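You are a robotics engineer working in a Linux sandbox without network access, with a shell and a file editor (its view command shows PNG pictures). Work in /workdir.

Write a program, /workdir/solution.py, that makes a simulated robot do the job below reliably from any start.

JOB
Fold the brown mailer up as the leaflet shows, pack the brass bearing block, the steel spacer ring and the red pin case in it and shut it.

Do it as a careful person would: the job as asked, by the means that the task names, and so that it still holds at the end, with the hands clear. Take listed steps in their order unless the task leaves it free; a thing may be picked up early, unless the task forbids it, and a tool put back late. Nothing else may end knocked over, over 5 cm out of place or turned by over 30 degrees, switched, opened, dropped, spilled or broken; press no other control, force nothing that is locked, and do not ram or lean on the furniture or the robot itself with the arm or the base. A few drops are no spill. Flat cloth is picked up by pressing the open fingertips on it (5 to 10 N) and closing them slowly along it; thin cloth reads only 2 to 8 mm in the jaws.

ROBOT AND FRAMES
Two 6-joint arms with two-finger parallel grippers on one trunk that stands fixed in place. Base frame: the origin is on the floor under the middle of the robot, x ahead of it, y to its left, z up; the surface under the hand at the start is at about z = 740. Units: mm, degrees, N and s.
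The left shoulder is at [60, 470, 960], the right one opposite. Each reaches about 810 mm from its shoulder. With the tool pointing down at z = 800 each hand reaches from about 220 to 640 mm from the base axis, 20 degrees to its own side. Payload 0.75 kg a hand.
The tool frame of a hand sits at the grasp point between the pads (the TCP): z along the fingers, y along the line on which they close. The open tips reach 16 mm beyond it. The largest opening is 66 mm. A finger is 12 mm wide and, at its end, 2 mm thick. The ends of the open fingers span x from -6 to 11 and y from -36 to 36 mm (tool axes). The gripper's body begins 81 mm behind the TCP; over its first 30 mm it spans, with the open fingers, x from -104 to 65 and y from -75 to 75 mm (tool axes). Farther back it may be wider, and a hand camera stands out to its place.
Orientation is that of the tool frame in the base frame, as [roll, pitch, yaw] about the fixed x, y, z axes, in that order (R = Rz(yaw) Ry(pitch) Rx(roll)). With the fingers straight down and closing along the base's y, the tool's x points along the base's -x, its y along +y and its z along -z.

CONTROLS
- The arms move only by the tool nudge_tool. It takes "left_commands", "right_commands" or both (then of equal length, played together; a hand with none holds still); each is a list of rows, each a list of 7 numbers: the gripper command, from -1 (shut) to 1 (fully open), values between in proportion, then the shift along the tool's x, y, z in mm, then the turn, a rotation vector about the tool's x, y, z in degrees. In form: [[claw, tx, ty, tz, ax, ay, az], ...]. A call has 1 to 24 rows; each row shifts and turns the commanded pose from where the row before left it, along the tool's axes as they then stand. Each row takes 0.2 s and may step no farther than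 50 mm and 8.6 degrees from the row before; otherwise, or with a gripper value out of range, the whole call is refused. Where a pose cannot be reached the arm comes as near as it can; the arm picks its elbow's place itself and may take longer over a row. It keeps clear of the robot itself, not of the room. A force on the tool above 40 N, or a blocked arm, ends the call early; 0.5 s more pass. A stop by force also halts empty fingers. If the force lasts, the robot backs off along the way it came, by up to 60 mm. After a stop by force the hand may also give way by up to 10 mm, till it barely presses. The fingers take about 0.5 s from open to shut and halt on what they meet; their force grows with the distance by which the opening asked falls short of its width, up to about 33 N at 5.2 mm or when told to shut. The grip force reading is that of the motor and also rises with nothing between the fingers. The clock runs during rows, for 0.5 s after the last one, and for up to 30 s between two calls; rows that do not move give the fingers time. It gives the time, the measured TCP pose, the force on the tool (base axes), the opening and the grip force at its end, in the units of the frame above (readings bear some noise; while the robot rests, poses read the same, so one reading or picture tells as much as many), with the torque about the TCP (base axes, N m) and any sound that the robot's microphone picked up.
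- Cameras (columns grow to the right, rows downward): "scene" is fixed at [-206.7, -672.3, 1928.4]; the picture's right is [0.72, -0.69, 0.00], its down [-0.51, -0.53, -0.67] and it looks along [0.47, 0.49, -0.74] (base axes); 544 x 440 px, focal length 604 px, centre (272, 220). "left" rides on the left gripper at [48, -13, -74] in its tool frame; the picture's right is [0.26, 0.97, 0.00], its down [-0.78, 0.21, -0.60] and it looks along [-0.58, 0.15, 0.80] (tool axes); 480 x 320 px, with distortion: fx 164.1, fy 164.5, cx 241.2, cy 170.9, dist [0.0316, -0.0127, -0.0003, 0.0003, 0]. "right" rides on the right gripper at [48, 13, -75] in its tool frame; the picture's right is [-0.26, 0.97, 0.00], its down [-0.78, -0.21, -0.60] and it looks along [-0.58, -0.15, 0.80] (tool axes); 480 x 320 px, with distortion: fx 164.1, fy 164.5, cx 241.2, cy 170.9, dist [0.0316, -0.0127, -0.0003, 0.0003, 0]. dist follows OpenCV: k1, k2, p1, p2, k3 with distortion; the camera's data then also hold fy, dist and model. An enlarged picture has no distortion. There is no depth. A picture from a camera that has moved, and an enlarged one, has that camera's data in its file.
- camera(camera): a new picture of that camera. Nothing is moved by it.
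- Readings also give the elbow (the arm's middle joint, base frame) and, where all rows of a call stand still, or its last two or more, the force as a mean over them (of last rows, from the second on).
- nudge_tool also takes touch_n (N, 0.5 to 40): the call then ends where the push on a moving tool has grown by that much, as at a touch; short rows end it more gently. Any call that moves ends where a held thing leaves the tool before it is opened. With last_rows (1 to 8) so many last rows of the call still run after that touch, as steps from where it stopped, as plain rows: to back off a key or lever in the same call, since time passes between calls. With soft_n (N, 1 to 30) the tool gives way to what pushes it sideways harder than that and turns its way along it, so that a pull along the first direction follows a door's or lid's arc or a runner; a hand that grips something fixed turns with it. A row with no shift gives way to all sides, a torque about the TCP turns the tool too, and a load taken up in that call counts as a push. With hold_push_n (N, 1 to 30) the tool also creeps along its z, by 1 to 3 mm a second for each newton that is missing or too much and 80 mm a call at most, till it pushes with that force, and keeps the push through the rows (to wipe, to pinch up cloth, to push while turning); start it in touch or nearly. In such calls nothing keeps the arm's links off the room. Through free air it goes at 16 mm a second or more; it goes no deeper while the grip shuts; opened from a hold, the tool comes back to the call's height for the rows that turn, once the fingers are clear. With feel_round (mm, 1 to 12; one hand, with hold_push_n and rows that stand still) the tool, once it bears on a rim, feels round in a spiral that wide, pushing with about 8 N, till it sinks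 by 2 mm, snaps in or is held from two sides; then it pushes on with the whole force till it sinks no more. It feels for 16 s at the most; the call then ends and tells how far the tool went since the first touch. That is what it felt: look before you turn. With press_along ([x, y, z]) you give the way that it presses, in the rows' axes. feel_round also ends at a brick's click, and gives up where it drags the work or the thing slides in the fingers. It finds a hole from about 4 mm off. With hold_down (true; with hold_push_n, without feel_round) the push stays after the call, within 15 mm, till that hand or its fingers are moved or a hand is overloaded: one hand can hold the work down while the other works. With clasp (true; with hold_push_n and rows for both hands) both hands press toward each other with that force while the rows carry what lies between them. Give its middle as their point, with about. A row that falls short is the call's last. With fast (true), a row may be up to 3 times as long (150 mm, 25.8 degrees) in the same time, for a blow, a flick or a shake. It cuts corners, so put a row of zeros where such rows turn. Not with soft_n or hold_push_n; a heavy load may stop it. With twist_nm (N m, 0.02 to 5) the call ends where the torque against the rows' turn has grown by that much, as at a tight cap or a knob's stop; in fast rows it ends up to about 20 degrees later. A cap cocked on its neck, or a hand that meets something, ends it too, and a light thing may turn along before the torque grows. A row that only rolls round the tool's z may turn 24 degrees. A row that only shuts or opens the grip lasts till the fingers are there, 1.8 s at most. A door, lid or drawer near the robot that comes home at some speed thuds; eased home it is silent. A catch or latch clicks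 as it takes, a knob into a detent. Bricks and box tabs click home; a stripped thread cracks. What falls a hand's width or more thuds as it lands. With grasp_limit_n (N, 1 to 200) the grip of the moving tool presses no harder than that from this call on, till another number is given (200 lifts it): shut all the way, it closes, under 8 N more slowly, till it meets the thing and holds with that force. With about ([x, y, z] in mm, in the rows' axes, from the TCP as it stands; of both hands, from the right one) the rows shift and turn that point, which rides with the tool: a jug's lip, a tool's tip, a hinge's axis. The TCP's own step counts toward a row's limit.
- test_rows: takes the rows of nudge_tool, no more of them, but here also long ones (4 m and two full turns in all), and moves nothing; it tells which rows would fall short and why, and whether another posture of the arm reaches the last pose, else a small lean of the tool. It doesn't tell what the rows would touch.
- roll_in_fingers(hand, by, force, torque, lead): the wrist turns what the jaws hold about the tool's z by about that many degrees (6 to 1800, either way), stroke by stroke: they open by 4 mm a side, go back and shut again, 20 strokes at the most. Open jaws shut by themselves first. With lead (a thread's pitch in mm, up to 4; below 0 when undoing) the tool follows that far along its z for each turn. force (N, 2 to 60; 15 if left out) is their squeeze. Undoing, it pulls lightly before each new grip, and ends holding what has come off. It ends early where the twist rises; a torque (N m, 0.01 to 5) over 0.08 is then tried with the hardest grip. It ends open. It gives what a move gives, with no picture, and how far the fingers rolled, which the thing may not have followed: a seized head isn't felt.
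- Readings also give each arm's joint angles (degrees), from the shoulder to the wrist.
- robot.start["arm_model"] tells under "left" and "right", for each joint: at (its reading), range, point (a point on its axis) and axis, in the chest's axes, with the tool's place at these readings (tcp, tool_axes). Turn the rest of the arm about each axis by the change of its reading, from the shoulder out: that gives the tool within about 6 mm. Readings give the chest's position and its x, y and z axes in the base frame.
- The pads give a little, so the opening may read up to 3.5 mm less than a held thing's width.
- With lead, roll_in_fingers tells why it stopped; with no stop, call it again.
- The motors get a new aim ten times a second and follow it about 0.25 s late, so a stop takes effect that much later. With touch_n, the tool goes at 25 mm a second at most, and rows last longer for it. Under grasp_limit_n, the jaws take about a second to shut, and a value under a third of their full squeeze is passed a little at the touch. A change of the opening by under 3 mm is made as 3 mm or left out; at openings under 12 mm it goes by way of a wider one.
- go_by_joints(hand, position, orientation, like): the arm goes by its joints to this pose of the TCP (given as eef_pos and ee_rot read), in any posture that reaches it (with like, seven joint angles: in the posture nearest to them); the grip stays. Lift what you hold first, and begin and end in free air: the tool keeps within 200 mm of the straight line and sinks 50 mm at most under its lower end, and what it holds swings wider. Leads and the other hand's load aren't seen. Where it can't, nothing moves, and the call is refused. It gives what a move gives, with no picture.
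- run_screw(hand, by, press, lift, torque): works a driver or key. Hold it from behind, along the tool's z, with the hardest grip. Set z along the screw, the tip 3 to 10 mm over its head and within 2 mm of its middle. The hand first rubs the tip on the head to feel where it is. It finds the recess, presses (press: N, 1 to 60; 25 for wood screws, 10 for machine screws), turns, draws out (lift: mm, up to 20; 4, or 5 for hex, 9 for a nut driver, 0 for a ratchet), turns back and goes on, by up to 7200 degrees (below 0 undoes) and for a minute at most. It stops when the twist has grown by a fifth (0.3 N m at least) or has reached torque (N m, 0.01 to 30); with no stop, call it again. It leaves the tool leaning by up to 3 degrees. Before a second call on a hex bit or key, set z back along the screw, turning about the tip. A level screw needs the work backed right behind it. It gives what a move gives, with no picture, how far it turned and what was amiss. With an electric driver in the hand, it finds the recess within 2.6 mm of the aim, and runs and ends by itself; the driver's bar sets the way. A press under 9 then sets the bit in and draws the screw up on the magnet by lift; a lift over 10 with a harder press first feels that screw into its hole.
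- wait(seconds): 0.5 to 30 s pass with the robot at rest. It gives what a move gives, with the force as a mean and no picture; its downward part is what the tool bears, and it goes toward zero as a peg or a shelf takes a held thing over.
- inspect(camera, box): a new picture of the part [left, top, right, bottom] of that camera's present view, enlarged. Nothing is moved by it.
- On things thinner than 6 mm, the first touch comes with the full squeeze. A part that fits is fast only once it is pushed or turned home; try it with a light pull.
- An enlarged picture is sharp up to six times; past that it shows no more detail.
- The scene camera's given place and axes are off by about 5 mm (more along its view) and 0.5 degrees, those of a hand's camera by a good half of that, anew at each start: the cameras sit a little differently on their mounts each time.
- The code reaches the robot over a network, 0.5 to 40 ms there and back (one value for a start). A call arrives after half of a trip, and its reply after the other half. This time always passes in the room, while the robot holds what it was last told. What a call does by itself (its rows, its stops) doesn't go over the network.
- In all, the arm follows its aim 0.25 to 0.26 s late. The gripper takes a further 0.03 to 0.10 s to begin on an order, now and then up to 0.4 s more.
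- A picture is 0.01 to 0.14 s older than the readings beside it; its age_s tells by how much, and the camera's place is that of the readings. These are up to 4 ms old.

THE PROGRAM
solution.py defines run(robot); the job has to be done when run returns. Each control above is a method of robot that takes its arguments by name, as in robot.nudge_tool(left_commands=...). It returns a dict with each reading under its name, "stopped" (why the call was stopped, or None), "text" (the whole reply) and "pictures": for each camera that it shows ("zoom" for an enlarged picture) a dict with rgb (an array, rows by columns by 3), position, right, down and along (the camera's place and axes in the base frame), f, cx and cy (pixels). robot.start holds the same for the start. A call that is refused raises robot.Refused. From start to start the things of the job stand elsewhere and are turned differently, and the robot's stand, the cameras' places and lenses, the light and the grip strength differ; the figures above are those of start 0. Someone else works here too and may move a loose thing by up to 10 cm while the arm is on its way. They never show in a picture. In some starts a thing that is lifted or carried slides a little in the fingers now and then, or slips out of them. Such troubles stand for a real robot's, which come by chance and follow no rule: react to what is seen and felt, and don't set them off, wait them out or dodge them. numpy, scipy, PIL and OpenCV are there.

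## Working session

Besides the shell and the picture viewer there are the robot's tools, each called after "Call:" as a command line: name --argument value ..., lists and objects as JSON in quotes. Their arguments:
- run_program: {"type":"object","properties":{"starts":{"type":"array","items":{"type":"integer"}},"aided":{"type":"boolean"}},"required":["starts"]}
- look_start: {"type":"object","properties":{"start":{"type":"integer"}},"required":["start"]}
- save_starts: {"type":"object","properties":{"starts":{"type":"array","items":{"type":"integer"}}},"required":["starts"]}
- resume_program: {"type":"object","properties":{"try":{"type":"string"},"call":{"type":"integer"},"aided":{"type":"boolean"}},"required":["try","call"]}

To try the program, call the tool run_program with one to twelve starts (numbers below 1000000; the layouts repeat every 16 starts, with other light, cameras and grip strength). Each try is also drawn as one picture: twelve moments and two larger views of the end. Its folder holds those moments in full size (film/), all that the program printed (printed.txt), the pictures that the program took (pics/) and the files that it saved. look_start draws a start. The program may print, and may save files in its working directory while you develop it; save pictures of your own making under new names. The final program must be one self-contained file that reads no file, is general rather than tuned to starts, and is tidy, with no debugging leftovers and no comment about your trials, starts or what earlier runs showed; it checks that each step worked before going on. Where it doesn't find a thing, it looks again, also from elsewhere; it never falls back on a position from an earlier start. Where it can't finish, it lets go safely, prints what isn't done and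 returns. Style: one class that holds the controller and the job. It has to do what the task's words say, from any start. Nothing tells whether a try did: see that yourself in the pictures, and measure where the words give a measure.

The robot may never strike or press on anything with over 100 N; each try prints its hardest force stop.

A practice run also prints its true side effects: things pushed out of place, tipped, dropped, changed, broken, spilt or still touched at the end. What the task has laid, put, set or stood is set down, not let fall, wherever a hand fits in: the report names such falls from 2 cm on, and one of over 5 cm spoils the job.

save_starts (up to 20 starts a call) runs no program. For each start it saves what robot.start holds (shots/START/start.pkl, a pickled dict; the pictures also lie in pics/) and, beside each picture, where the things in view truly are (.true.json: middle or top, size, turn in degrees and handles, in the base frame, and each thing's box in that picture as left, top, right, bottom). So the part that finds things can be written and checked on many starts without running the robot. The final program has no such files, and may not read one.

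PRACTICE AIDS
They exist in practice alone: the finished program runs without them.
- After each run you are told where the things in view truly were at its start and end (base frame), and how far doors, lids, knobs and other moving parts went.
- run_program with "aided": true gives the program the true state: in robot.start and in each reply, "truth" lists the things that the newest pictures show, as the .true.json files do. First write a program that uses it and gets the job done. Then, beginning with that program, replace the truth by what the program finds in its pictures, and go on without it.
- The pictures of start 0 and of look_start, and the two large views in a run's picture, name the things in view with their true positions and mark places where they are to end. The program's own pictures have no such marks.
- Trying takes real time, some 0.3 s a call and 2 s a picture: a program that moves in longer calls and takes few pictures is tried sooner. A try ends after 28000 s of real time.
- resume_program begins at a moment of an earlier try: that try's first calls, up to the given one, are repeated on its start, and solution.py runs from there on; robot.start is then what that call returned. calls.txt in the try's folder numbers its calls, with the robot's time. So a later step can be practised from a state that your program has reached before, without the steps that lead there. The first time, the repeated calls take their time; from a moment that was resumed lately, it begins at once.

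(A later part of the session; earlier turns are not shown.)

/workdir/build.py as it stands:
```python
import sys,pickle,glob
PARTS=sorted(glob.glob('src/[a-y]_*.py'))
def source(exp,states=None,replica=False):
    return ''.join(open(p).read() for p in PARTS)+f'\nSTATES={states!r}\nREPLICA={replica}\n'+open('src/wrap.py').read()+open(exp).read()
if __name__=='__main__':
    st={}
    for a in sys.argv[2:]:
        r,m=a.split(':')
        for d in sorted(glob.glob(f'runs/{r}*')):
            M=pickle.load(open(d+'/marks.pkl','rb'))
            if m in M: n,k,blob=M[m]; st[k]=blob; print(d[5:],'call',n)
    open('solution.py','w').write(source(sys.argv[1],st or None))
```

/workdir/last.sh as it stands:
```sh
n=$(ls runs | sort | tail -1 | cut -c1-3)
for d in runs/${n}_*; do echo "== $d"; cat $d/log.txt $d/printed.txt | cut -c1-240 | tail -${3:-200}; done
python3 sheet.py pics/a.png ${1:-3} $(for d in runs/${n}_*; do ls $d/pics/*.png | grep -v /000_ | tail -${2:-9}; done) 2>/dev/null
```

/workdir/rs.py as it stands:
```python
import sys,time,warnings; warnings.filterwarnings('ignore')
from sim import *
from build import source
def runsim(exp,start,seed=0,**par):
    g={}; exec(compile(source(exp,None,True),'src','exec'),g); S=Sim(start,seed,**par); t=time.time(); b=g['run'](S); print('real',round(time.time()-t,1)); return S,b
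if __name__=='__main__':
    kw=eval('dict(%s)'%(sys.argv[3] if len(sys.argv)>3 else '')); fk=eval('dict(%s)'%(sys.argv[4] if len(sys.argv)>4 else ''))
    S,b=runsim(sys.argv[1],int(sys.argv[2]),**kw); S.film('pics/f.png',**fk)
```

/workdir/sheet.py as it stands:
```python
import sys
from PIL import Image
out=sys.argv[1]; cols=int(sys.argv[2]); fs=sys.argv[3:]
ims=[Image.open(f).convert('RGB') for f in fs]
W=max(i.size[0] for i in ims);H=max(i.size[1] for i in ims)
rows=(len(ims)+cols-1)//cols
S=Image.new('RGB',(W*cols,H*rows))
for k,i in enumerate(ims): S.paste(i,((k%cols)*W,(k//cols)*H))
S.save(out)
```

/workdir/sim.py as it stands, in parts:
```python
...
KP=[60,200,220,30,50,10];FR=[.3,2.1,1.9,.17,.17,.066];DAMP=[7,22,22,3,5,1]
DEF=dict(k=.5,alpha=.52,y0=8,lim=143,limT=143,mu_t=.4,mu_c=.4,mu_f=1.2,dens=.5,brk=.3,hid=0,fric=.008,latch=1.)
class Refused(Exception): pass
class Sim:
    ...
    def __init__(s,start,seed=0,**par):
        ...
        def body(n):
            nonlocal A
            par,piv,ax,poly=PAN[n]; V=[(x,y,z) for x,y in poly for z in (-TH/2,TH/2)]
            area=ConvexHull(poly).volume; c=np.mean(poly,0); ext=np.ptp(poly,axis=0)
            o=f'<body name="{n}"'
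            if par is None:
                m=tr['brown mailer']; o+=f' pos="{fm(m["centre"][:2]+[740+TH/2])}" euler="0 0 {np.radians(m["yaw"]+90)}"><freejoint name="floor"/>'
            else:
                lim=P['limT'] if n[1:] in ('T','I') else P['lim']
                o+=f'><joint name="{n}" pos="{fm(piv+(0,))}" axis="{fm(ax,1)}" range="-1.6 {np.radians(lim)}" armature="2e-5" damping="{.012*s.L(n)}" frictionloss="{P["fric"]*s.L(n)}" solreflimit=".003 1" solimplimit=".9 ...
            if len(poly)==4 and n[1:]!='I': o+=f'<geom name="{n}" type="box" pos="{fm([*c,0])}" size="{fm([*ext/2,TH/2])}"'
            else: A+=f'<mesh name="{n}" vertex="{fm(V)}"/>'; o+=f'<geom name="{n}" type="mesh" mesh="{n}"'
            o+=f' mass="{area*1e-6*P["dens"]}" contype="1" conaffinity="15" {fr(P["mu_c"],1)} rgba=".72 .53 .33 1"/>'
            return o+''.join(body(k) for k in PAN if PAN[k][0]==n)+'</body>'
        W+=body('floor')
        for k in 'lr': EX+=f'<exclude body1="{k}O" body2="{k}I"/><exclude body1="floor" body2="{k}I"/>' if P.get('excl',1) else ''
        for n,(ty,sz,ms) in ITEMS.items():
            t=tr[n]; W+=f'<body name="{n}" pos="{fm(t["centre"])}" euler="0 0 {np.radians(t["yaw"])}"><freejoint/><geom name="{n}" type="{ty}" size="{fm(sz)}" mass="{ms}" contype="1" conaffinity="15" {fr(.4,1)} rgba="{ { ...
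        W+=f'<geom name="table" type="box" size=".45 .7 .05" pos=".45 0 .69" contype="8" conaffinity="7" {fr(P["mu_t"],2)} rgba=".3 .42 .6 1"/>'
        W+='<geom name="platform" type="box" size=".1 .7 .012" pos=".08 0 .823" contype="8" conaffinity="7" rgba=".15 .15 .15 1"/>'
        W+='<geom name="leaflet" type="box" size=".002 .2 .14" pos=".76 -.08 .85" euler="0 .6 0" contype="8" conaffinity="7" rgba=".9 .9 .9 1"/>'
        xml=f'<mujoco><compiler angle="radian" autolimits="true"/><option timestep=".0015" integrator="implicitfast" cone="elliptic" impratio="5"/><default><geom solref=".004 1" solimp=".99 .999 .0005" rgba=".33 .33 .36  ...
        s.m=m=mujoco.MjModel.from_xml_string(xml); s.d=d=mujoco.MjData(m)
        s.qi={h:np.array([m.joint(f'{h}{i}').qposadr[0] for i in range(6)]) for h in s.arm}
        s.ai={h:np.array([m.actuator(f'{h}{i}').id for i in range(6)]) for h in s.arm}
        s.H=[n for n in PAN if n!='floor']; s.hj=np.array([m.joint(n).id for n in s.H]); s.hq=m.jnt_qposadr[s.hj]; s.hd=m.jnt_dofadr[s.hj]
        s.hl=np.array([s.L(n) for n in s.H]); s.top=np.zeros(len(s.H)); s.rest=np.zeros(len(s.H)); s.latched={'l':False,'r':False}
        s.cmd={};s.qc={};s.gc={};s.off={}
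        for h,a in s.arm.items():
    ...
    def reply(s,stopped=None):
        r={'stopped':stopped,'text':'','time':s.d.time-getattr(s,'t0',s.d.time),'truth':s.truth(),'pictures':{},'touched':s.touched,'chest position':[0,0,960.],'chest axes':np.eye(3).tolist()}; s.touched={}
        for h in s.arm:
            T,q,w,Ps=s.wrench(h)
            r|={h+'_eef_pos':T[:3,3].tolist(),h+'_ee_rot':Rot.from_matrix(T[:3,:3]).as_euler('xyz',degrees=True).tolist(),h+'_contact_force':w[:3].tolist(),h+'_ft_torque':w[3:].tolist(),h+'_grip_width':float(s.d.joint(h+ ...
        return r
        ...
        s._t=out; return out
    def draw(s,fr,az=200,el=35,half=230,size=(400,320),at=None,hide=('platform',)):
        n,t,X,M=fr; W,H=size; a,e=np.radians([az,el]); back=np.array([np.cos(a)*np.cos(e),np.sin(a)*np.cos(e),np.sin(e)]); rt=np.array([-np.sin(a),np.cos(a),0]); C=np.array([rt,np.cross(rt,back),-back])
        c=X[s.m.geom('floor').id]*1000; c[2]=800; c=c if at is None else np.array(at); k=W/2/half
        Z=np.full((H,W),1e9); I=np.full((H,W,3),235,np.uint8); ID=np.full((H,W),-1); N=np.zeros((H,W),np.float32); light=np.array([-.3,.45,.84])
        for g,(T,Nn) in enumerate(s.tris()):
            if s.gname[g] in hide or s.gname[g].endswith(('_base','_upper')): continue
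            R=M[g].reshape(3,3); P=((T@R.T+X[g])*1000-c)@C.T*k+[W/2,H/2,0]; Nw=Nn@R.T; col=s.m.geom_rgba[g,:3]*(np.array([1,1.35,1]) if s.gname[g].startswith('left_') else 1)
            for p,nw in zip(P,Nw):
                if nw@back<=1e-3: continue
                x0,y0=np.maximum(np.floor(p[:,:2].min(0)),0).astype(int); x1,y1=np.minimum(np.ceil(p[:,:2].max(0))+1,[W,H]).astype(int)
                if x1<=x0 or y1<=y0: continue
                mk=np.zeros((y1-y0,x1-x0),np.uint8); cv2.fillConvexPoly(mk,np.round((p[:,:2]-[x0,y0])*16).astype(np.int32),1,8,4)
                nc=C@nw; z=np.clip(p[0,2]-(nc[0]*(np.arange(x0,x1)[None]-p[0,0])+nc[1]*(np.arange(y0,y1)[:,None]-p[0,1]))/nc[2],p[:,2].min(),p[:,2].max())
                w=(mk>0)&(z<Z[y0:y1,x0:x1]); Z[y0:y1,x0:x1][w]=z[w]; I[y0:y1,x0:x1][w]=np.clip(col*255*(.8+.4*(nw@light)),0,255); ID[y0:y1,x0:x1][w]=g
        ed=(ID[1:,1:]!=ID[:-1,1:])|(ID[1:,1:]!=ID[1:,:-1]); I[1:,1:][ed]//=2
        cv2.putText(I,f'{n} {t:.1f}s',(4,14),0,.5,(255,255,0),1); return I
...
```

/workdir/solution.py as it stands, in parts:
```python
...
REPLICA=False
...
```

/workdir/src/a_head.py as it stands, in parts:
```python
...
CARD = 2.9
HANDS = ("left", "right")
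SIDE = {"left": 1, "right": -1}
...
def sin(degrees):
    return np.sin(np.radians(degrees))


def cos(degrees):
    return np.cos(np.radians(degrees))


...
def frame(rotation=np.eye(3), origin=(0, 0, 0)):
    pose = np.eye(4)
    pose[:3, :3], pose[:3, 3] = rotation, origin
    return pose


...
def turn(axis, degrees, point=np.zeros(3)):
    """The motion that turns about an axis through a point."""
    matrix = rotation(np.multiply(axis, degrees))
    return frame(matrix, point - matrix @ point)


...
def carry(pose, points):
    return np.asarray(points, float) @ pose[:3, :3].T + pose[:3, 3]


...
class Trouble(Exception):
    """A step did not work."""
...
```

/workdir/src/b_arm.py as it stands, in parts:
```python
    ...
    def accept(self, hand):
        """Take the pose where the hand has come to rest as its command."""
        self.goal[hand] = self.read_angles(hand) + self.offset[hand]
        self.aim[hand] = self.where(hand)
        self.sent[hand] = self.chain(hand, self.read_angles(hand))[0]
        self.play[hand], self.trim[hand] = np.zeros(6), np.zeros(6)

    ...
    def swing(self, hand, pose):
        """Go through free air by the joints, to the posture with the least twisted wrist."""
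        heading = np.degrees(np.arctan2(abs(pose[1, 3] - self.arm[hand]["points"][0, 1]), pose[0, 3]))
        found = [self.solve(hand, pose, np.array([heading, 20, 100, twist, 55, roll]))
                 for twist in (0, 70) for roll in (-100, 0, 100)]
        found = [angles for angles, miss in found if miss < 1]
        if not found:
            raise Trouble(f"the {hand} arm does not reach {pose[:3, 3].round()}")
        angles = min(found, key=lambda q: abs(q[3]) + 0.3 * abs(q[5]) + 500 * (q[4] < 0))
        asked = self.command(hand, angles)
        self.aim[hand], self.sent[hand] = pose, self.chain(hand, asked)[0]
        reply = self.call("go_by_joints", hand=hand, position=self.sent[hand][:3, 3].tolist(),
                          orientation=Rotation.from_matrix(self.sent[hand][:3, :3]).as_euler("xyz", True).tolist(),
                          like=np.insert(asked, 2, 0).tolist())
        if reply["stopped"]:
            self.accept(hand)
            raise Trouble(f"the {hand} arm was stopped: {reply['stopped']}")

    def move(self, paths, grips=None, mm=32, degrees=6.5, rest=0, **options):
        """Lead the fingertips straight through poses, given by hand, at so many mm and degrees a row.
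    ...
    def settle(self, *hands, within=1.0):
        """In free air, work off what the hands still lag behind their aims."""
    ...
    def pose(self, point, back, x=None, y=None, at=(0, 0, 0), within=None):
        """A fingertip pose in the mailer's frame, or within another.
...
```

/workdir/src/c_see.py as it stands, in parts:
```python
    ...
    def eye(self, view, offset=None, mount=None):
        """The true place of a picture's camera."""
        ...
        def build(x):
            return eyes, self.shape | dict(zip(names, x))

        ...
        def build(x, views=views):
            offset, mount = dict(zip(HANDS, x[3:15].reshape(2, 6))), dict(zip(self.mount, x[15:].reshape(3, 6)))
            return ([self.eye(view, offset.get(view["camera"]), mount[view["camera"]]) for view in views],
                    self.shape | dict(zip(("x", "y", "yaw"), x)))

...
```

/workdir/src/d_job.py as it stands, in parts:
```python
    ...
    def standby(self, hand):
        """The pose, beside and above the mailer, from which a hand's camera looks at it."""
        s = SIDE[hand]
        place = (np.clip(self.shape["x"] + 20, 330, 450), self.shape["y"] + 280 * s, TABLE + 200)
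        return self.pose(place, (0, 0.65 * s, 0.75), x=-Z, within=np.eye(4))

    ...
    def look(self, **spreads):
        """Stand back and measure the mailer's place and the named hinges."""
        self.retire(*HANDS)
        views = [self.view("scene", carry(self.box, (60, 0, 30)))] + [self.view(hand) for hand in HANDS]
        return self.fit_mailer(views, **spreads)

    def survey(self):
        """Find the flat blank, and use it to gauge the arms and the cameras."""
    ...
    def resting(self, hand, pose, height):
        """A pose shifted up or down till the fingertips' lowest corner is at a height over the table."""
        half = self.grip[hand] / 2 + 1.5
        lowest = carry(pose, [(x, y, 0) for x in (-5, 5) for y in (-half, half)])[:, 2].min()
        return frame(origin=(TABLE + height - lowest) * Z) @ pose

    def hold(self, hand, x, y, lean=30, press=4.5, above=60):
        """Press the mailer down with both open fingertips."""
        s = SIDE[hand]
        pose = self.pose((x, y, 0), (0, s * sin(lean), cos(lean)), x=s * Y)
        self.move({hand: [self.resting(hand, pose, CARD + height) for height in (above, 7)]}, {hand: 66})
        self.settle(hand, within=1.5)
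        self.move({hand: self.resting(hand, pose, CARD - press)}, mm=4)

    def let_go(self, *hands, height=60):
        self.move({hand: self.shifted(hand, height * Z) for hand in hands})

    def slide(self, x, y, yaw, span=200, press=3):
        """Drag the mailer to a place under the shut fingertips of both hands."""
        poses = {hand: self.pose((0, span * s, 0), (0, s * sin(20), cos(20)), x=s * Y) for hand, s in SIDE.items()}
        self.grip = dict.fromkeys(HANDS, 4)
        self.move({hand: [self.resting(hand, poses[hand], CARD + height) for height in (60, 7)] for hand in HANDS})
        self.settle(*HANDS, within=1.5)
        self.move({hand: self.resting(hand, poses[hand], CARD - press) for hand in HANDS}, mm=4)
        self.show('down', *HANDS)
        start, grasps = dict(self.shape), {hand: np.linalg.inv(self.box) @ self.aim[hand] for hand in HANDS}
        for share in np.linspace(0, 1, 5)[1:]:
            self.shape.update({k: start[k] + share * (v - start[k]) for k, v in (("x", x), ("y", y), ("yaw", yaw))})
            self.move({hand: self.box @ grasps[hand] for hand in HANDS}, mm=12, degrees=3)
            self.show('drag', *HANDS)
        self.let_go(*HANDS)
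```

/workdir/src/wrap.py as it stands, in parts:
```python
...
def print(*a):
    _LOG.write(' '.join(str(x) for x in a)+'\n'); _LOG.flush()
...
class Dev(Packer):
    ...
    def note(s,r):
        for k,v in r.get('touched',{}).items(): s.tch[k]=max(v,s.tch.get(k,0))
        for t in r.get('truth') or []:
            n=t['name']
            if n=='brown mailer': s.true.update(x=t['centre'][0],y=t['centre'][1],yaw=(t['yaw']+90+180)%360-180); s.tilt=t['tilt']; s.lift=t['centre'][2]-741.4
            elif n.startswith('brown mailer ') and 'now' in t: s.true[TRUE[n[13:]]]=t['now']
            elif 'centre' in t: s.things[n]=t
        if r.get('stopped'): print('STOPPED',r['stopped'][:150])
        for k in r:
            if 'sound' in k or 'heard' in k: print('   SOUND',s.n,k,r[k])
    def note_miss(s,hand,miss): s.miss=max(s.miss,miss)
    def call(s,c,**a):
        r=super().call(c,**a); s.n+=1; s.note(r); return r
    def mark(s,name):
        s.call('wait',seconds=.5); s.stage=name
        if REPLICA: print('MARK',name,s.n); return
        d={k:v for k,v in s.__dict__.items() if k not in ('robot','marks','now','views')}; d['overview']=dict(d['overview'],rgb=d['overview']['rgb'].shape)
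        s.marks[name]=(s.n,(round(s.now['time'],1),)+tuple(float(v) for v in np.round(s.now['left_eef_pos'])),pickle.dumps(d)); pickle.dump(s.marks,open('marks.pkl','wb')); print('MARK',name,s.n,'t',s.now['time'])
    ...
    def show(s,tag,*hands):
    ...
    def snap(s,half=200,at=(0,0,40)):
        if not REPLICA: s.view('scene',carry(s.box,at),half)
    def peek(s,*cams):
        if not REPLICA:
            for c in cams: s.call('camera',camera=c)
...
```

```bash
cd /workdir && bash last.sh 3 3
```

```text
== runs/013_start2
 42 down      l[1 168 24] e[0.9 -2.3 22.6] f[-5 1 3] r[ 0 -172  45] e[0.3 -2.1 43.7] f[2 1 4] box(-3,-3,-0) 
 43 drag      l[3 169 38] e[3.3 -0.6 36.1] f[9 -2 -5] r[ 2 -175  45] e[1.5 -5. 42.9] f[-2 -4 3] box(1,-6,-7) 
 44 drag      l[3 169 43] e[3.5 -1.5 41. ] f[9 -3 -5] r[ 0 -176  44] e[-0.4 -5.5 42. ] f[-3 -4 3] box(4,-11,-14) 
 45 drag      l[4 169 49] e[4.4 -1.3 46.9] f[8 -4 -4] r[-1 -173  46] e[-1.2 -3.1 44. ] f[-4 -4 3] box(6,-16,-21) 
 46 drag      l[4 169 51] e[4.4 -1.3 49.8] f[6 -5 -6] r[-1 -171  49] e[-1. -0.8 47.7] f[-4 -2 3] box(6,-21,-28) 
 51 fit x 304(+3~0) y -20(+1~0) yaw -27(+1~0)
MARK A 52 t 53.6
time 53.6
```

```bash
cd /workdir && tail -20 runs/013_start2/calls.txt | cut -c1-250; python3 sheet.py pics/a.png 4 runs/013_start2/film/*.png; ls runs/013_start2/film
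```

```text
33 38.0 s inspect
34 38.0 s camera
35 38.1 s camera
36 39.2 s wait
37 39.3 s camera
38 41.3 s nudge_tool
39 42.0 s nudge_tool
40 42.7 s nudge_tool
41 43.5 s nudge_tool
42 44.6 s nudge_tool
43 45.9 s nudge_tool
44 47.1 s nudge_tool
45 48.3 s nudge_tool
46 49.5 s nudge_tool
47 50.5 s nudge_tool
48 52.2 s nudge_tool
49 52.3 s inspect
50 52.3 s camera
51 52.4 s camera
52 53.6 s wait
00_0s.png
01_6s.png
02_15s.png
03_15s.png
04_22s.png
05_27s.png
06_35s.png
07_39s.png
08_45s.png
09_45s.png
10_50s.png
11_54s.png
```

View /workdir/runs/013_start2/film.png

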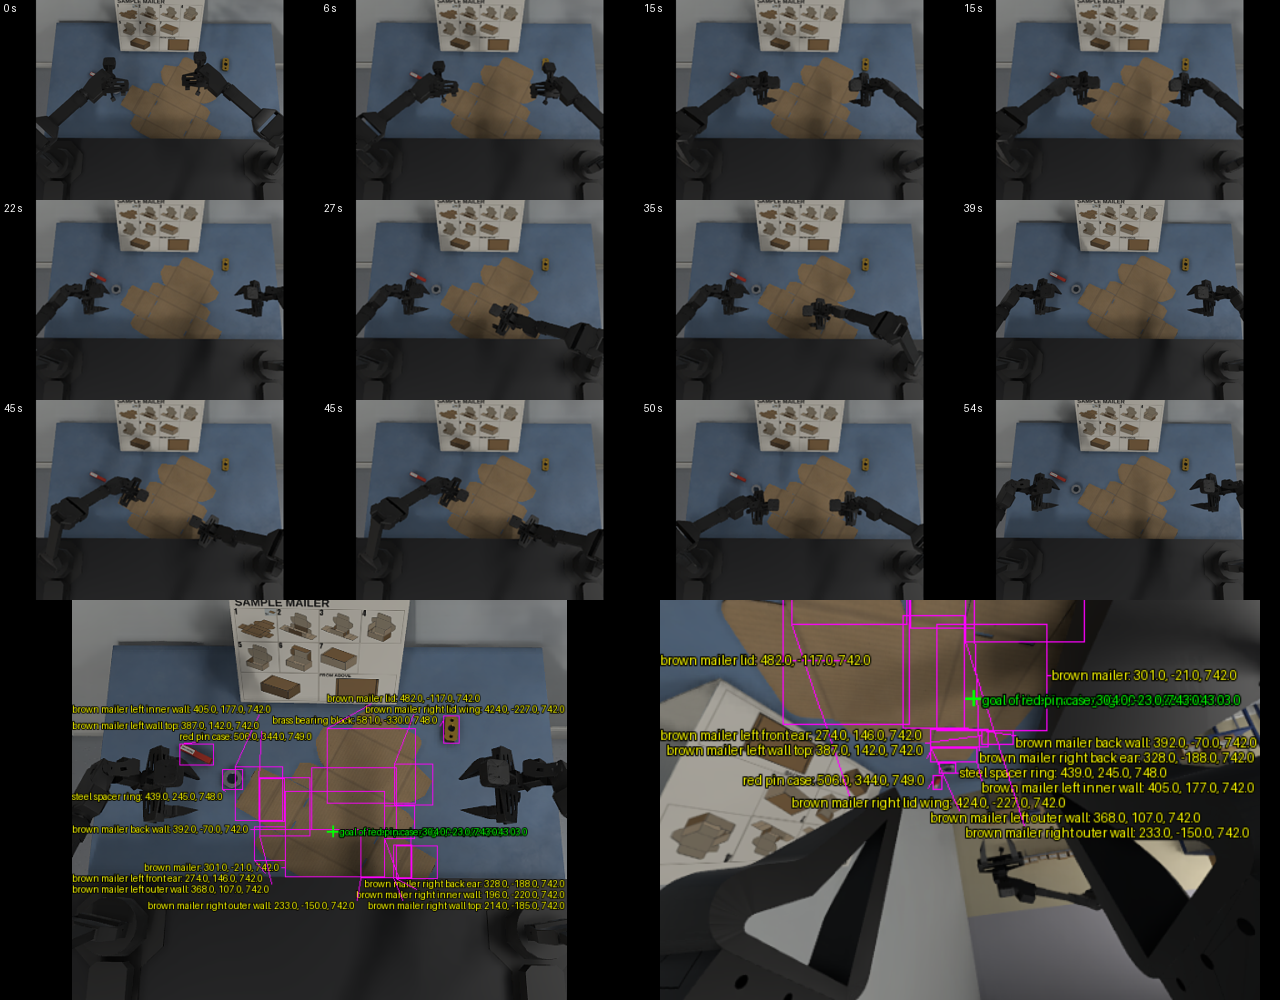

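```bash
cd /workdir && python3 - <<'EOF'
s=open('src/wrap.py').read()
s=s.replace("""        for k in r:
            if 'sound' in k""","""        if s.VERB>1 and 'left_eef_pos' in r: print('TEXT',{k:v for k,v in r.items() if not k.startswith(('left_','right_','truth','pictures','chest','text'))},r['text'][:r['text'].find('left_eef_pos')][:600])
        for k in r:
            if 'sound' in k""")
open('src/wrap.py','w').write(s)
EOF
cat > dev/x2.py <<'EOF'
def experiment(b):
    b.VERB=2
    poses = {hand: b.pose((0, 170 * s, 0), (0, s * sin(20), cos(20)), x=s * Y) for hand, s in SIDE.items()}
    b.move({hand: [b.resting(hand, poses[hand], CARD + height) for height in (60, 7)] for hand in HANDS},{'left':4,'right':4}); b.show('a',*HANDS)
    print(b.now['text'][:1500])
    b.move({hand: b.aim[hand] for hand in HANDS}); b.show('a',*HANDS)
    print(b.robot.test_rows(right_commands=[[-1,0,0,30,0,0,0]])['text'])
EOF
python3 build.py dev/x2.py 012:A
```

```text
012_start0 call 33
012_start2 call 36
012_start3 call 38
```

Call:
resume_program --try "012_start2" --call 36

```text
start 2: the program ran to its end; ended at 42 s after 3 calls; force stops 0; side effects: none; picture: runs/014_start2/film.png
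truly, at the start (base frame, mm): brown mailer middle [292.0, -37.0, 741.0], turned -118.0 degrees; brass bearing block middle [581.0, -330.0, 748.0], turned 175.0 degrees; brown mailer inside top [296.0, -39.0, 743.0], turned -118.0 degrees; steel spacer ring middle [439.0, 245.0, 748.0], turned -135.0 degrees; red pin case middle [506.0, 344.0, 749.0], turned 64.0 degrees; brown mailer back wall middle [383.0, -85.0, 741.0], turned to -0.0 degrees (shut 90.0, open 0.0); brown mailer left inner wall middle [396.0, 161.0, 741.0], turned to 0.0 degrees (shut 90.0, open 0.0); brown mailer lid middle [473.0, -132.0, 741.0], turned to -0.0 degrees (shut 90.0, open 0.0); brown mailer right back ear middle [319.0, -204.0, 741.0], turned to 0.0 degrees (shut 90.0, open 0.0); brown mailer right lid wing middle [416.0, -243.0, 741.0], turned to 0.0 degrees (shut 90.0, open 0.0); brown mailer left wall top middle [378.0, 126.0, 741.0], turned to 0.0 degrees (shut 90.0, open 0.0); brown mailer left outer wall middle [359.0, 91.0, 741.0], turned to 0.0 degrees (shut 90.0, open 0.0); brown mailer left front ear middle [265.0, 130.0, 741.0], turned to -0.0 degrees (shut 90.0, open 0.0); brown mailer right outer wall middle [225.0, -166.0, 741.0], turned to -0.0 degrees (shut 90.0, open 0.0); brown mailer tuck flap middle [560.0, -178.0, 741.0], turned to -0.0 degrees (shut 90.0, open 0.0); brown mailer right wall top middle [206.0, -201.0, 741.0], turned to 0.0 degrees (shut 90.0, open 0.0)
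truly, at the end (base frame, mm): brown mailer middle [301.0, -21.0, 742.0], turned -118.0 degrees; brass bearing block middle [581.0, -330.0, 748.0], turned 175.0 degrees; brown mailer inside top [304.0, -23.0, 743.0], turned -118.0 degrees; steel spacer ring middle [439.0, 245.0, 748.0], turned -135.0 degrees; red pin case middle [506.0, 344.0, 749.0], turned 64.0 degrees; brown mailer left wall top middle [387.0, 142.0, 742.0], turned to 0.0 degrees (shut 90.0, open 0.0); brown mailer left outer wall middle [368.0, 107.0, 742.0], turned to 0.0 degrees (shut 90.0, open 0.0); brown mailer right wall top middle [214.0, -185.0, 742.0], turned to -0.0 degrees (shut 90.0, open 0.0); brown mailer right outer wall middle [233.0, -150.0, 742.0], turned to 0.0 degrees (shut 90.0, open 0.0); brown mailer left inner wall middle [405.0, 177.0, 742.0], turned to -0.0 degrees (shut 90.0, open 0.0); brown mailer right inner wall middle [196.0, -220.0, 742.0], turned to -0.0 degrees (shut 90.0, open 0.0); brown mailer right back ear middle [328.0, -188.0, 742.0], turned to 0.0 degrees (shut 90.0, open 0.0); brown mailer left back ear middle [454.0, 51.0, 742.0], turned to 0.0 degrees (shut 90.0, open 0.0); brown mailer left front ear middle [274.0, 146.0, 742.0], turned to 0.0 degrees (shut 90.0, open 0.0); brown mailer right front ear middle [148.0, -93.0, 742.0], turned to 0.0 degrees (shut 90.0, open 0.0); brown mailer back wall middle [392.0, -70.0, 742.0], turned to -0.0 degrees (shut 90.0, open 0.0)
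truly, parts that move: brown mailer back wall turns from 90 (shut) to 0 (open) degrees: -0 at the start, -0 to -0 on the way, -0 at the end; brown mailer left inner wall turns from 90 (shut) to 0 (open) degrees: 0 at the start, 0 to 0 on the way, -0 at the end; brown mailer lid turns from 90 (shut) to 0 (open) degrees: -0 at the start, -0 to -0 on the way, 0 at the end; brown mailer right back ear turns from 90 (shut) to 0 (open) degrees: 0 at the start, 0 to 0 on the way, 0 at the end; brown mailer right lid wing turns from 90 (shut) to 0 (open) degrees: 0 at the start, 0 to 0 on the way, 0 at the end; brown mailer left wall top turns from 90 (shut) to 0 (open) degrees: 0 at the start, 0 to 0 on the way, 0 at the end; brown mailer left outer wall turns from 90 (shut) to 0 (open) degrees: 0 at the start, 0 to 0 on the way, 0 at the end; brown mailer left front ear turns from 90 (shut) to 0 (open) degrees: -0 at the start, -0 to -0 on the way, 0 at the end
```

```bash
cd /workdir && cat runs/014*/log.txt | cut -c1-700
```

```text
TEXT {'stopped': None, 'time': 41.4, 'right hand out of reach, approached as far as the arm can': "row 7 (row 7: the arm would meet the robot's body; short by 4.0 mm and 1.0 degrees)", "left joints allow a turn about the tool's z of": [80.0, -270.0], "right joints allow a turn about the tool's z of": [180.0, -170.0]} time: 41.4

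 37 a         l[0 170 64] e[0.5 0.4 52.2] f[-10  3  1] r[ 4 -171  69] e[3.5 -0.9 57.6] f[2 -6 2] box(-3,-3,-0) 
time: 41.4
left_eef_pos: [381.5, 132.1, 818.4]
left_ee_rot: [179.2, 19.0, 60.4]
left_contact_force: [-7.7, 7.0, 1.1]
left_ft_torque: [-0.12, -0.12, 0.03]
left_grip_width: 3.4
left_gripper_force: 0.1
left_joint angles: [38.6, 31.4, 0.0, 94.9, 23.8, 52.2, -95.5]
left_elbow: [221.9, 341.1, 1184.9]
right_eef_pos: [226.3, -180.4, 821.1]
right_ee_rot: [179.3, 18.9, -119.1]
right_contact_force: [-1.4, -6.1, 2.4]
right_ft_torque: [-0.14, 0.07, 0.09]
right_grip_width: 3.2
right_gripper_force: 0.1
right_joint angles: [59.5, 6.2, 0.0, 137.4, 3.8, 17.6, -4.9]
right_elbow: [106.9, -390.9, 1251.9]
right hand out of reach, approached as far as the arm can: row 7 (row 7: the arm would meet the robot's body; short by 4.0 mm and 1.0 degrees)
left joints allow a turn about the tool's z of: [80.0, -270.0]
right joints allow a turn about the tool's z of: [180.0, -170.0]
chest position: [0.2, -0.0, 959.8]
chest axes: [[1.0, 0.0, 0.0], [0.0, 1.0, 0.0], [0.0, 0.0, 1.0]]
TEXT {'stopped': None, 'time': 42.1, "left joints allow a turn about the tool's z of": [80.0, -270.0], "right joints allow a turn about the tool's z of": [180.0, -170.0]} time: 42.1

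 38 a         l[1 171 64] e[0.7 0.7 52.1] f[-9 2 1] r[ 4 -171  69] e[3.7 -0.8 57.1] f[2 -5 3] box(-3,-3,-0) 
every row is in reach
time 42.1
```

```bash
cd /workdir && python3 - <<'EOF'
s=open('src/b_arm.py').read()
s=s.replace('''            if reply["stopped"]:
                for hand in rows:
                    self.accept(hand)
                raise Trouble(f"a move was stopped: {reply['stopped']}")
''','''            stop = reply["stopped"] or next((reply[key] for key in reply if "out of reach" in key), None)
            if stop:
                for hand in rows:
                    self.accept(hand)
                raise Trouble(f"a move was stopped: {stop}")
''')
open('src/b_arm.py','w').write(s)
s=open('src/d_job.py').read()
i=s.index('    def slide(')
s=s[:i]+'''    def slide(self, spot, x, y, yaw, press=3):
        """Drag the mailer to a place under the shut fingertips of both hands, set on a spot and its mirror image."""
        def poses(height):
            return {hand: self.resting(hand, self.pose(carry(self.box, (spot[0], s * spot[1], 0)), (-0.1, 0.4 * s, 0.9),
                                                       x=s * Y, within=np.eye(4)), CARD + height) for hand, s in SIDE.items()}

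        self.grip = dict.fromkeys(HANDS, 0)
        self.move({hand: [poses(60)[hand], poses(7)[hand]] for hand in HANDS})
        self.settle(*HANDS, within=1.5)
        self.move(poses(-press), mm=4)
        self.show('down', *HANDS)
        start = dict(self.shape)
        for share in np.linspace(0, 1, 5)[1:]:
            self.shape.update({k: start[k] + share * (v - start[k]) for k, v in (("x", x), ("y", y), ("yaw", yaw))})
            self.move(poses(-press), mm=12, degrees=3)
            self.show('drag', *HANDS)
        self.let_go(*HANDS)

'''
s=s.replace("return self.pose(place, (0, 0.65 * s, 0.75), x=-Z, within=np.eye(4))","return self.pose(place, (0, 0.5 * s, 0.87), x=s * Y, within=np.eye(4))")
open('src/d_job.py','w').write(s)
s=open('src/wrap.py').read()
s=s.replace("""        for k in r:
            if 'sound' in k or 'heard' in k: print('   SOUND',s.n,k,r[k])""","""        for k in r:
            if not k.startswith(('left_','right_','truth','pictures','chest','text','time','stopped','touched','arm_model')) and 'joints allow' not in k: print('   NOTE',s.n,k,str(r[k])[:150])""")
open('src/wrap.py','w').write(s)
EOF
cat > dev/x2.py <<'EOF'
def experiment(b):
    b.peek('scene'); b.slide((212,125),295,0,0); b.look(); b.mark('A')
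EOF
python3 build.py dev/x2.py 012:A
```

```text
012_start0 call 33
012_start2 call 36
012_start3 call 38
```

Call:
resume_program --try "012_start0" --call 33 --aided true

```text
start 0: the program ran to its end; ended at 53 s after 16 calls; force stops 0; side effects: none; picture: runs/015_start0/film.png
truly, at the start (base frame, mm): brown mailer middle [324.0, 143.0, 741.0], turned -124.0 degrees; brass bearing block middle [541.0, -389.0, 748.0], turned 105.0 degrees; brown mailer inside top [327.0, 141.0, 743.0], turned -124.0 degrees; steel spacer ring middle [658.0, 450.0, 748.0], turned 159.0 degrees; red pin case middle [645.0, 238.0, 749.0], turned -63.0 degrees; brown mailer right back ear middle [331.0, -26.0, 741.0], turned to 0.0 degrees (shut 90.0, open 0.0); brown mailer right lid wing middle [423.0, -76.0, 741.0], turned to 0.0 degrees (shut 90.0, open 0.0); brown mailer right outer wall middle [242.0, 23.0, 741.0], turned to -0.0 degrees (shut 90.0, open 0.0); brown mailer back wall middle [409.0, 85.0, 741.0], turned to -0.0 degrees (shut 90.0, open 0.0); brown mailer right wall top middle [219.0, -9.0, 741.0], turned to 0.0 degrees (shut 90.0, open 0.0); brown mailer lid middle [492.0, 28.0, 741.0], turned to -0.0 degrees (shut 90.0, open 0.0); brown mailer right inner wall middle [197.0, -42.0, 741.0], turned to 0.0 degrees (shut 90.0, open 0.0); brown mailer left front ear middle [316.0, 312.0, 741.0], turned to -0.0 degrees (shut 90.0, open 0.0); brown mailer left outer wall middle [406.0, 263.0, 741.0], turned to 0.0 degrees (shut 90.0, open 0.0); brown mailer left wall top middle [428.0, 296.0, 741.0], turned to 0.0 degrees (shut 90.0, open 0.0); brown mailer left inner wall middle [450.0, 328.0, 741.0], turned to 0.0 degrees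 (shut 90.0, open 0.0)
truly, at the end (base frame, mm): brown mailer middle [313.0, 60.0, 742.0], turned -109.0 degrees; brass bearing block middle [541.0, -389.0, 748.0], turned 105.0 degrees; brown mailer inside top [317.0, 59.0, 743.0], turned -109.0 degrees; steel spacer ring middle [658.0, 450.0, 748.0], turned 159.0 degrees; red pin case middle [645.0, 238.0, 749.0], turned -63.0 degrees; brown mailer left inner wall middle [385.0, 272.0, 742.0], turned to 0.0 degrees (shut 90.0, open 0.0); brown mailer left wall top middle [372.0, 235.0, 742.0], turned to -0.0 degrees (shut 90.0, open 0.0); brown mailer left front ear middle [260.0, 220.0, 742.0], turned to 0.2 degrees (shut 90.0, open 0.0); brown mailer left outer wall middle [360.0, 197.0, 742.0], turned to 0.0 degrees (shut 90.0, open 0.0); brown mailer right inner wall middle [241.0, -152.0, 742.0], turned to 0.0 degrees (shut 90.0, open 0.0); brown mailer left back ear middle [453.0, 155.0, 742.0], turned to 0.0 degrees (shut 90.0, open 0.0); brown mailer right wall top middle [254.0, -115.0, 742.0], turned to -0.0 degrees (shut 90.0, open 0.0); brown mailer right back ear middle [366.0, -101.0, 742.0], turned to 0.0 degrees (shut 90.0, open 0.0); brown mailer right lid wing middle [467.0, -124.0, 742.0], turned to 0.0 degrees (shut 90.0, open 0.0); brown mailer right outer wall middle [266.0, -77.0, 742.0], turned to 0.0 degrees (shut 90.0, open 0.0); brown mailer front wall middle [216.0, 93.0, 742.0], turned to 0.1 degrees (shut 90.0, open 0.0)
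truly, parts that move: brown mailer right back ear turns from 90 (shut) to 0 (open) degrees: 0 at the start, 0 to 0 on the way, 0 at the end; brown mailer right lid wing turns from 90 (shut) to 0 (open) degrees: 0 at the start, 0 to 0.1 on the way, 0 at the end; brown mailer right outer wall turns from 90 (shut) to 0 (open) degrees: -0 at the start, -0 to -0 on the way, 0 at the end; brown mailer back wall turns from 90 (shut) to 0 (open) degrees: -0 at the start, -0 to -0 on the way, -0 at the end; brown mailer right wall top turns from 90 (shut) to 0 (open) degrees: 0 at the start, 0 to 0 on the way, -0 at the end; brown mailer lid turns from 90 (shut) to 0 (open) degrees: -0 at the start, -0 to -0 on the way, -0 at the end; brown mailer right inner wall turns from 90 (shut) to 0 (open) degrees: 0 at the start, 0 to 0 on the way, 0 at the end; brown mailer left front ear turns from 90 (shut) to 0 (open) degrees: -0 at the start, -0 to 0.2 on the way, 0.2 at the end
```

```bash
cd /workdir && bash last.sh 3 3
```

```text
== runs/015_start0
   NOTE 34 taken 
 39 down      l[212 126  5] e[0.1 1.3 2.9] f[-14  1  8] r[215 -122  4] e[2.7 2.9 2. ] f[-5 -5 5] box(-1,-1,-0) 
 40 drag      l[214 123  5] e[2.3 -1.8 2.9] f[14 -3 -5] r[212 -123  5] e[-0.  2.3 2.4] f[-6 -6 6] box(-1,13,-5) 
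 41 drag      l[213 124  4] e[0.7 -0.9 2.2] f[14 -5 -5] r[212 -124  3] e[-0.2 1.2 1. ] f[-7 -6 5] box(3,28,-9) 
 42 drag      l[214 126  5] e[2. 1.5 2.7] f[12 -6 -5] r[213 -125  3] e[1.2 -0.3 1.4] f[-9 -6 5] box(9,44,-14) 
 43 drag      l[214 128  5] e[2.5 2.9 2.8] f[11 -6 -5] r[213 -124  4] e[0.9 1.3 1.5] f[-9 -6 4] box(18,60,-19) 
   NOTE 46 1.75 times; it has an f, cx and cy of its own 
   NOTE 47 taken 
   NOTE 48 taken 
 48 fit x 316(+3~0) y 61(+1~0) yaw -18(+1~0)
MARK A 49 t 53.0
time 53.0
```

```bash
cd /workdir && python3 - <<'EOF'
s=open('src/d_job.py').read()
i=s.index('    def slide(')
s=s[:i]+'''    def slide(self, x, y, yaw):
        """Slide the flat blank to a place, caged by shut fingertips in the notches between back ears and wings."""
        def poses(along, across, height):
            return {hand: self.resting(hand, self.pose((along, s * across, 0), (0.05, 0.3 * s, 1), x=s * Y), height)
                    for hand, s in SIDE.items()}

        self.grip = dict.fromkeys(HANDS, 0)
        self.move({hand: [poses(148, 138, height)[hand] for height in (60, 8)] for hand in HANDS})
        self.settle(*HANDS, within=1.5)
        self.move(poses(148, 138, -1), mm=4)
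        self.show('down', *HANDS)
        self.move(poses(143, 124, -1), mm=5)
        self.show('in', *HANDS)
        start = dict(self.shape)
        for share in np.linspace(0, 1, 5)[1:]:
            self.shape.update(x=start["x"] + min(1, 2 * share) * (x - start["x"]), y=start["y"] + share * (y - start["y"]),
                              yaw=start["yaw"] + share * (yaw - start["yaw"]))
            self.move(poses(143, 124, -1), mm=10, degrees=3)
            self.show('drag', *HANDS)
        self.move({hand: [poses(146, 132, 5)[hand], poses(146, 132, 60)[hand]] for hand in HANDS})

'''
open('src/d_job.py','w').write(s)
s=open('src/wrap.py').read()
s=s.replace("""'touched','arm_model'))""","""'touched','arm_model','taken')) and 'times;' not in k""")
open('src/wrap.py','w').write(s)
EOF
cat > dev/x2.py <<'EOF'
def experiment(b):
    b.peek('scene'); b.slide(280,0,0); b.look(); b.mark('A')
EOF
python3 build.py dev/x2.py 012:A
```

```text
012_start0 call 33
012_start2 call 36
012_start3 call 38
```

Call:
resume_program --try "012_start0" --call 33 --aided true

```text
start 0: the program ran to its end; ended at 54 s after 16 calls; force stops 0; side effects: none; picture: runs/016_start0/film.png
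truly, at the start (base frame, mm): brown mailer middle [324.0, 143.0, 741.0], turned -124.0 degrees; brass bearing block middle [541.0, -389.0, 748.0], turned 105.0 degrees; brown mailer inside top [327.0, 141.0, 743.0], turned -124.0 degrees; steel spacer ring middle [658.0, 450.0, 748.0], turned 159.0 degrees; red pin case middle [645.0, 238.0, 749.0], turned -63.0 degrees; brown mailer right back ear middle [331.0, -26.0, 741.0], turned to 0.0 degrees (shut 90.0, open 0.0); brown mailer right lid wing middle [423.0, -76.0, 741.0], turned to 0.0 degrees (shut 90.0, open 0.0); brown mailer right outer wall middle [242.0, 23.0, 741.0], turned to -0.0 degrees (shut 90.0, open 0.0); brown mailer back wall middle [409.0, 85.0, 741.0], turned to -0.0 degrees (shut 90.0, open 0.0); brown mailer right wall top middle [219.0, -9.0, 741.0], turned to 0.0 degrees (shut 90.0, open 0.0); brown mailer lid middle [492.0, 28.0, 741.0], turned to -0.0 degrees (shut 90.0, open 0.0); brown mailer right inner wall middle [197.0, -42.0, 741.0], turned to 0.0 degrees (shut 90.0, open 0.0); brown mailer left front ear middle [316.0, 312.0, 741.0], turned to -0.0 degrees (shut 90.0, open 0.0); brown mailer left outer wall middle [406.0, 263.0, 741.0], turned to 0.0 degrees (shut 90.0, open 0.0); brown mailer left wall top middle [428.0, 296.0, 741.0], turned to 0.0 degrees (shut 90.0, open 0.0); brown mailer left inner wall middle [450.0, 328.0, 741.0], turned to 0.0 degrees (shut 90.0, open 0.0)
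truly, at the end (base frame, mm): brown mailer middle [271.0, 31.0, 742.0], turned -96.0 degrees; brass bearing block middle [541.0, -389.0, 748.0], turned 105.0 degrees; brown mailer inside top [275.0, 30.0, 743.0], turned -96.0 degrees; steel spacer ring middle [658.0, 450.0, 748.0], turned 159.0 degrees; red pin case middle [645.0, 238.0, 749.0], turned -63.0 degrees; brown mailer left inner wall middle [294.0, 254.0, 742.0], turned to 0.0 degrees (shut 90.0, open 0.0); brown mailer left wall top middle [290.0, 215.0, 742.0], turned to -0.0 degrees (shut 90.0, open 0.0); brown mailer left outer wall middle [286.0, 175.0, 742.0], turned to 0.0 degrees (shut 90.0, open 0.0); brown mailer right inner wall middle [249.0, -192.0, 742.0], turned to 0.0 degrees (shut 90.0, open 0.0); brown mailer left back ear middle [386.0, 155.0, 742.0], turned to 0.0 degrees (shut 90.0, open 0.0); brown mailer right wall top middle [253.0, -153.0, 742.0], turned to -0.0 degrees (shut 90.0, open 0.0); brown mailer right back ear middle [359.0, -114.0, 742.0], turned to 0.0 degrees (shut 90.0, open 0.0); brown mailer left front ear middle [184.0, 176.0, 742.0], turned to 0.2 degrees (shut 90.0, open 0.0); brown mailer right outer wall middle [257.0, -113.0, 742.0], turned to 0.0 degrees (shut 90.0, open 0.0); brown mailer right lid wing middle [463.0, -114.0, 742.0], turned to -0.0 degrees (shut 90.0, open 0.0); brown mailer left lid wing middle [488.0, 134.0, 742.0], turned to 0.0 degrees (shut 90.0, open 0.0)
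truly, parts that move: brown mailer right back ear turns from 90 (shut) to 0 (open) degrees: 0 at the start, 0 to 0 on the way, 0 at the end; brown mailer right lid wing turns from 90 (shut) to 0 (open) degrees: 0 at the start, 0 to 0.1 on the way, -0 at the end; brown mailer right outer wall turns from 90 (shut) to 0 (open) degrees: -0 at the start, -0 to -0 on the way, 0 at the end; brown mailer back wall turns from 90 (shut) to 0 (open) degrees: -0 at the start, -0 to -0 on the way, -0 at the end; brown mailer right wall top turns from 90 (shut) to 0 (open) degrees: 0 at the start, 0 to 0 on the way, -0 at the end; brown mailer lid turns from 90 (shut) to 0 (open) degrees: -0 at the start, -0 to -0 on the way, 0 at the end; brown mailer right inner wall turns from 90 (shut) to 0 (open) degrees: 0 at the start, 0 to 0 on the way, 0 at the end; brown mailer left front ear turns from 90 (shut) to 0 (open) degrees: -0 at the start, -0 to 0.2 on the way, 0.2 at the end
```

```bash
cd /workdir && bash last.sh 3 3
```

```text
== runs/016_start0
 38 down      l[146 139  1] e[-1.6 0.9 0.2] f[-15  0  7] r[149 -137  1] e[1.1 0.8 0.6] f[-4 -11  8] box(-2,-2,-0) 
 39 in        l[144 123  2] e[0.9 -0.5 1.2] f[16 -2 -4] r[147 -124  1] e[4.1 0. 0.6] f[-2 -10  6] box(-4,2,1) 
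 40 drag      l[145 126  2] e[2. 1.6 1.2] f[13 -2 -5] r[142 -120  1] e[-0.7 4.2 0.7] f[-3 -2 4] box(-3,18,-3) 
 41 drag      l[144 126  1] e[1.3 1.8 0.8] f[11 -3 -6] r[144 -122  1] e[0.9 2.4 0.7] f[-5 -6 4] box(-3,21,-4) 
 42 drag      l[145 127  2] e[1.8 2.5 1.2] f[10 -5 -5] r[142 -121  2] e[-1.  2.8 1.9] f[-6 -4 5] box(-6,28,-5) 
 43 drag      l[145 125  1] e[2.3 1.5 0.8] f[9 -6 -6] r[142 -120  2] e[-1.4 4.  1.9] f[-8 -4 6] box(-8,32,-6) 
 48 fit x 273(+2~0) y 31(-0~0) yaw -6(+0~0)
MARK A 49 t 54.0
time 54.0
```

```bash
cd /workdir
python3 - <<'EOF'
s=open('src/d_job.py').read()
i=s.index('    def hold('); j=s.index('    def let_go(')
s=s[:i]+'''    def hold(self, hand, x, y, slope=50, press=4, above=70, camera=-X):
        """Press the mailer down with the shut fingertips, from the hand's own side."""
        self.grip[hand] = 0
        pose = self.pose((x, y, 0), (0, SIDE[hand] * cos(slope), sin(slope)), x=camera)
        self.move({hand: [self.resting(hand, pose, CARD + height) for height in (above, 8)]})
        self.move({hand: self.resting(hand, pose, CARD - press)}, mm=5)

    def scoop(self, hand, edge, outward, x, slope=40):
        """Get the lower of the open fingers under a point on the edge of a flap that lies flat."""
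        def at(depth, height):
            return self.lower_tip(np.subtract(edge, depth * outward) + (height + 1) * Z, outward * cos(slope) + Z * sin(slope), x)

        self.move({hand: [at(-12, 70), at(-8, 6)]}, {hand: 66})
        self.settle(hand, within=1.5)
        self.move({hand: [at(-7, -1), at(2, -1), at(9, 0), at(11, 5), at(14, 10)]}, mm=3)

    def lower_tip(self, point, back, x):
        """The pose with the lower of the open fingers' tips at a point."""
        pose = self.pose(point, back, x=x)
        return pose @ frame(origin=34 * np.sign(pose[2, 1]) * Y)

'''+s[j:]
s=s.replace("poses(143, 124, -1)","poses(142.5, 113, -1)").replace("poses(146, 132, 5)","poses(145, 125, 4)")
s=s.replace("        self.show('down', *HANDS)\n","").replace("            self.show('drag', *HANDS)\n","")
s+='''    # ------------------------------------------------------------------- job

    def raise_back(self):
        """Lift the back wall by the left wing, till the lid stays up far enough to get behind it."""
        def on_arc(angle, y, tilt):
            arc = turn(-Y, angle, 66.5 * X)
            return self.box @ arc @ np.linalg.inv(self.box) @ self.lower_tip((222, y, -1), (0, cos(tilt), sin(tilt)), -X)

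        self.hold("right", -12, -75, slope=45)
        self.scoop("left", (222, 161, 0), Y, -X)
        self.show('scoop', *HANDS)
        self.move({"left": [on_arc(12, 135, 32), on_arc(25, 115, 20)]}, mm=15)
        self.show('25', *HANDS)
        self.move({"left": [on_arc(angle, 100, tilt) for angle, tilt in ((40, 8), (55, 0), (70, -3), (85, -5), (96, -5), (106, -5))]})
        self.show('106', *HANDS)
        self.move({"left": [on_arc(85, 100, -5), on_arc(65, 110, 0), on_arc(50, 125, 0), on_arc(42, 200, 0)]})
        self.show('rest', *HANDS)

    def press_back(self):
        """Bend the back wall right over the floor and keep it there, so that it stays nearly upright."""
        def on_arc(angle, radius, y, behind, outward):
            normal, radial = np.array([sin(angle), 0, -cos(angle)]), np.array([cos(angle), 0, sin(angle)])
            return self.pose(66.5 * X + radius * radial + 3 * normal + Z, Y + behind * normal + outward * radial, x=-radial - 0.5 * Z)

        self.let_go("right", height=25)
        self.hold("right", 15, -215, above=25)
        self.move({"left": [on_arc(16, 150, 215, 0, 0.8), on_arc(20, 150, 110, 0, 0.55)]}, {"left": 0})
        self.show('under', *HANDS)
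        self.move({"left": [on_arc(40, 140, 90, 0.1, 0.4), on_arc(60, 130, 80, 0.35, 0.5), on_arc(80, 120, 75, 0.6, 0.6)]})
        self.show('80', *HANDS)
        self.move({"left": [on_arc(100, 110, 70, 0.9, 0.6), on_arc(120, 105, 60, 1.2, 0.4), on_arc(135, 105, 60, 1.4, 0.2), on_arc(145, 105, 60, 1.5, 0)]})
        self.show('145', *HANDS)
        self.call("wait", seconds=7)
        self.move({"left": [on_arc(120, 105, 65, 1.2, 0.4), on_arc(95, 115, 80, 0.8, 0.6), on_arc(75, 125, 90, 0.5, 0.6), on_arc(62, 135, 110, 0.3, 0.6),
                            on_arc(58, 150, 220, 0.1, 0.6)]})
        self.let_go("right")

'''
open('src/d_job.py','w').write(s)
s=open('sim.py').read()
s=s.replace("mu_t=.4,mu_c=.4,mu_f=1.2","mu_t=.8,mu_c=.5,mu_f=.9")
s=s.replace('''size=".1 .7 .012" pos=".08 0 .823"''','''size=".1 .7 .012" pos=".08 0 .83"''')
s=s.replace('''W+='<geom name="leaflet"''','''W+='<geom name="margin" type="box" size=".1 .7 .03" pos=".092 0 .822" contype="8" conaffinity="6" rgba=".15 .15 .15 1"/>'
        W+='<geom name="leaflet"''').replace("hide=('platform',)","hide=('platform','margin')")
s=s.replace('''m=tr['brown mailer']; o+=''','''m=tr['brown mailer'] if 'at' not in P else dict(centre=list(P['at'][:2]),yaw=P['at'][2]-90); o+=''')
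s=s.replace("""t=tr[n]; W+=""","""t=tr[n] if 'at' not in P else dict(centre={'b':[600,-480,748],'s':[620,480,748],'r':[520,520,749]}[n[0]],yaw=0); W+=""")
open('sim.py','w').write(s)
EOF
cat > dev/x3.py <<'EOF'
def experiment(b):
    if REPLICA: b.survey()
    b.peek('scene'); b.raise_back(); b.snap(250); b.press_back(); b.show('done',*HANDS); b.look(back=15,lid=5); b.mark('B')
EOF
python3 rs.py dev/x3.py 0 "at=(280,0,0)" "az=200,el=25,half=300,calls=(4,30)"
```

```text
  5 scoop     l[224 124 41] e[2.1 -0.7 3.5] f[-5 3 -4] r[-11 -73  4] e[1. 2. 4.5] f[-5 -8 10] box(-3,-5,-1) 
        l_fing1>table:6.7 l_fing1>lw:2.6
  6 25        l[195 103 97] e[1.1 -0.7 3.1] f[12 -4 -6] r[-11 -73  4] e[1. 2. 4.5] f[-5 -8 10] box(-3,-5,-1) 
  7 106       l[-7 102 143] e[1. -0.9 2.8] f[6 -2 6] r[-11 -73  4] e[1. 2. 4.5] f[-5 -8 10] box(-3,-5,-1)  MISS30
  8 rest      l[160 199 128] e[0.2 -0.5 -0.3] f[-11  0  8] r[-11 -73  4] e[1. 2. 4.5] f[-5 -8 9] box(-3,-5,-1)  MISS8
STOPPED force 47 in row 10
Traceback (most recent call last):
  File "src", line 717, in run
  File "src", line 723, in experiment
  File "src", line 639, in press_back
  File "src", line 258, in move
Trouble: a move was stopped: force 47 in row 10

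time 29.535000000001087
real 2.4
```

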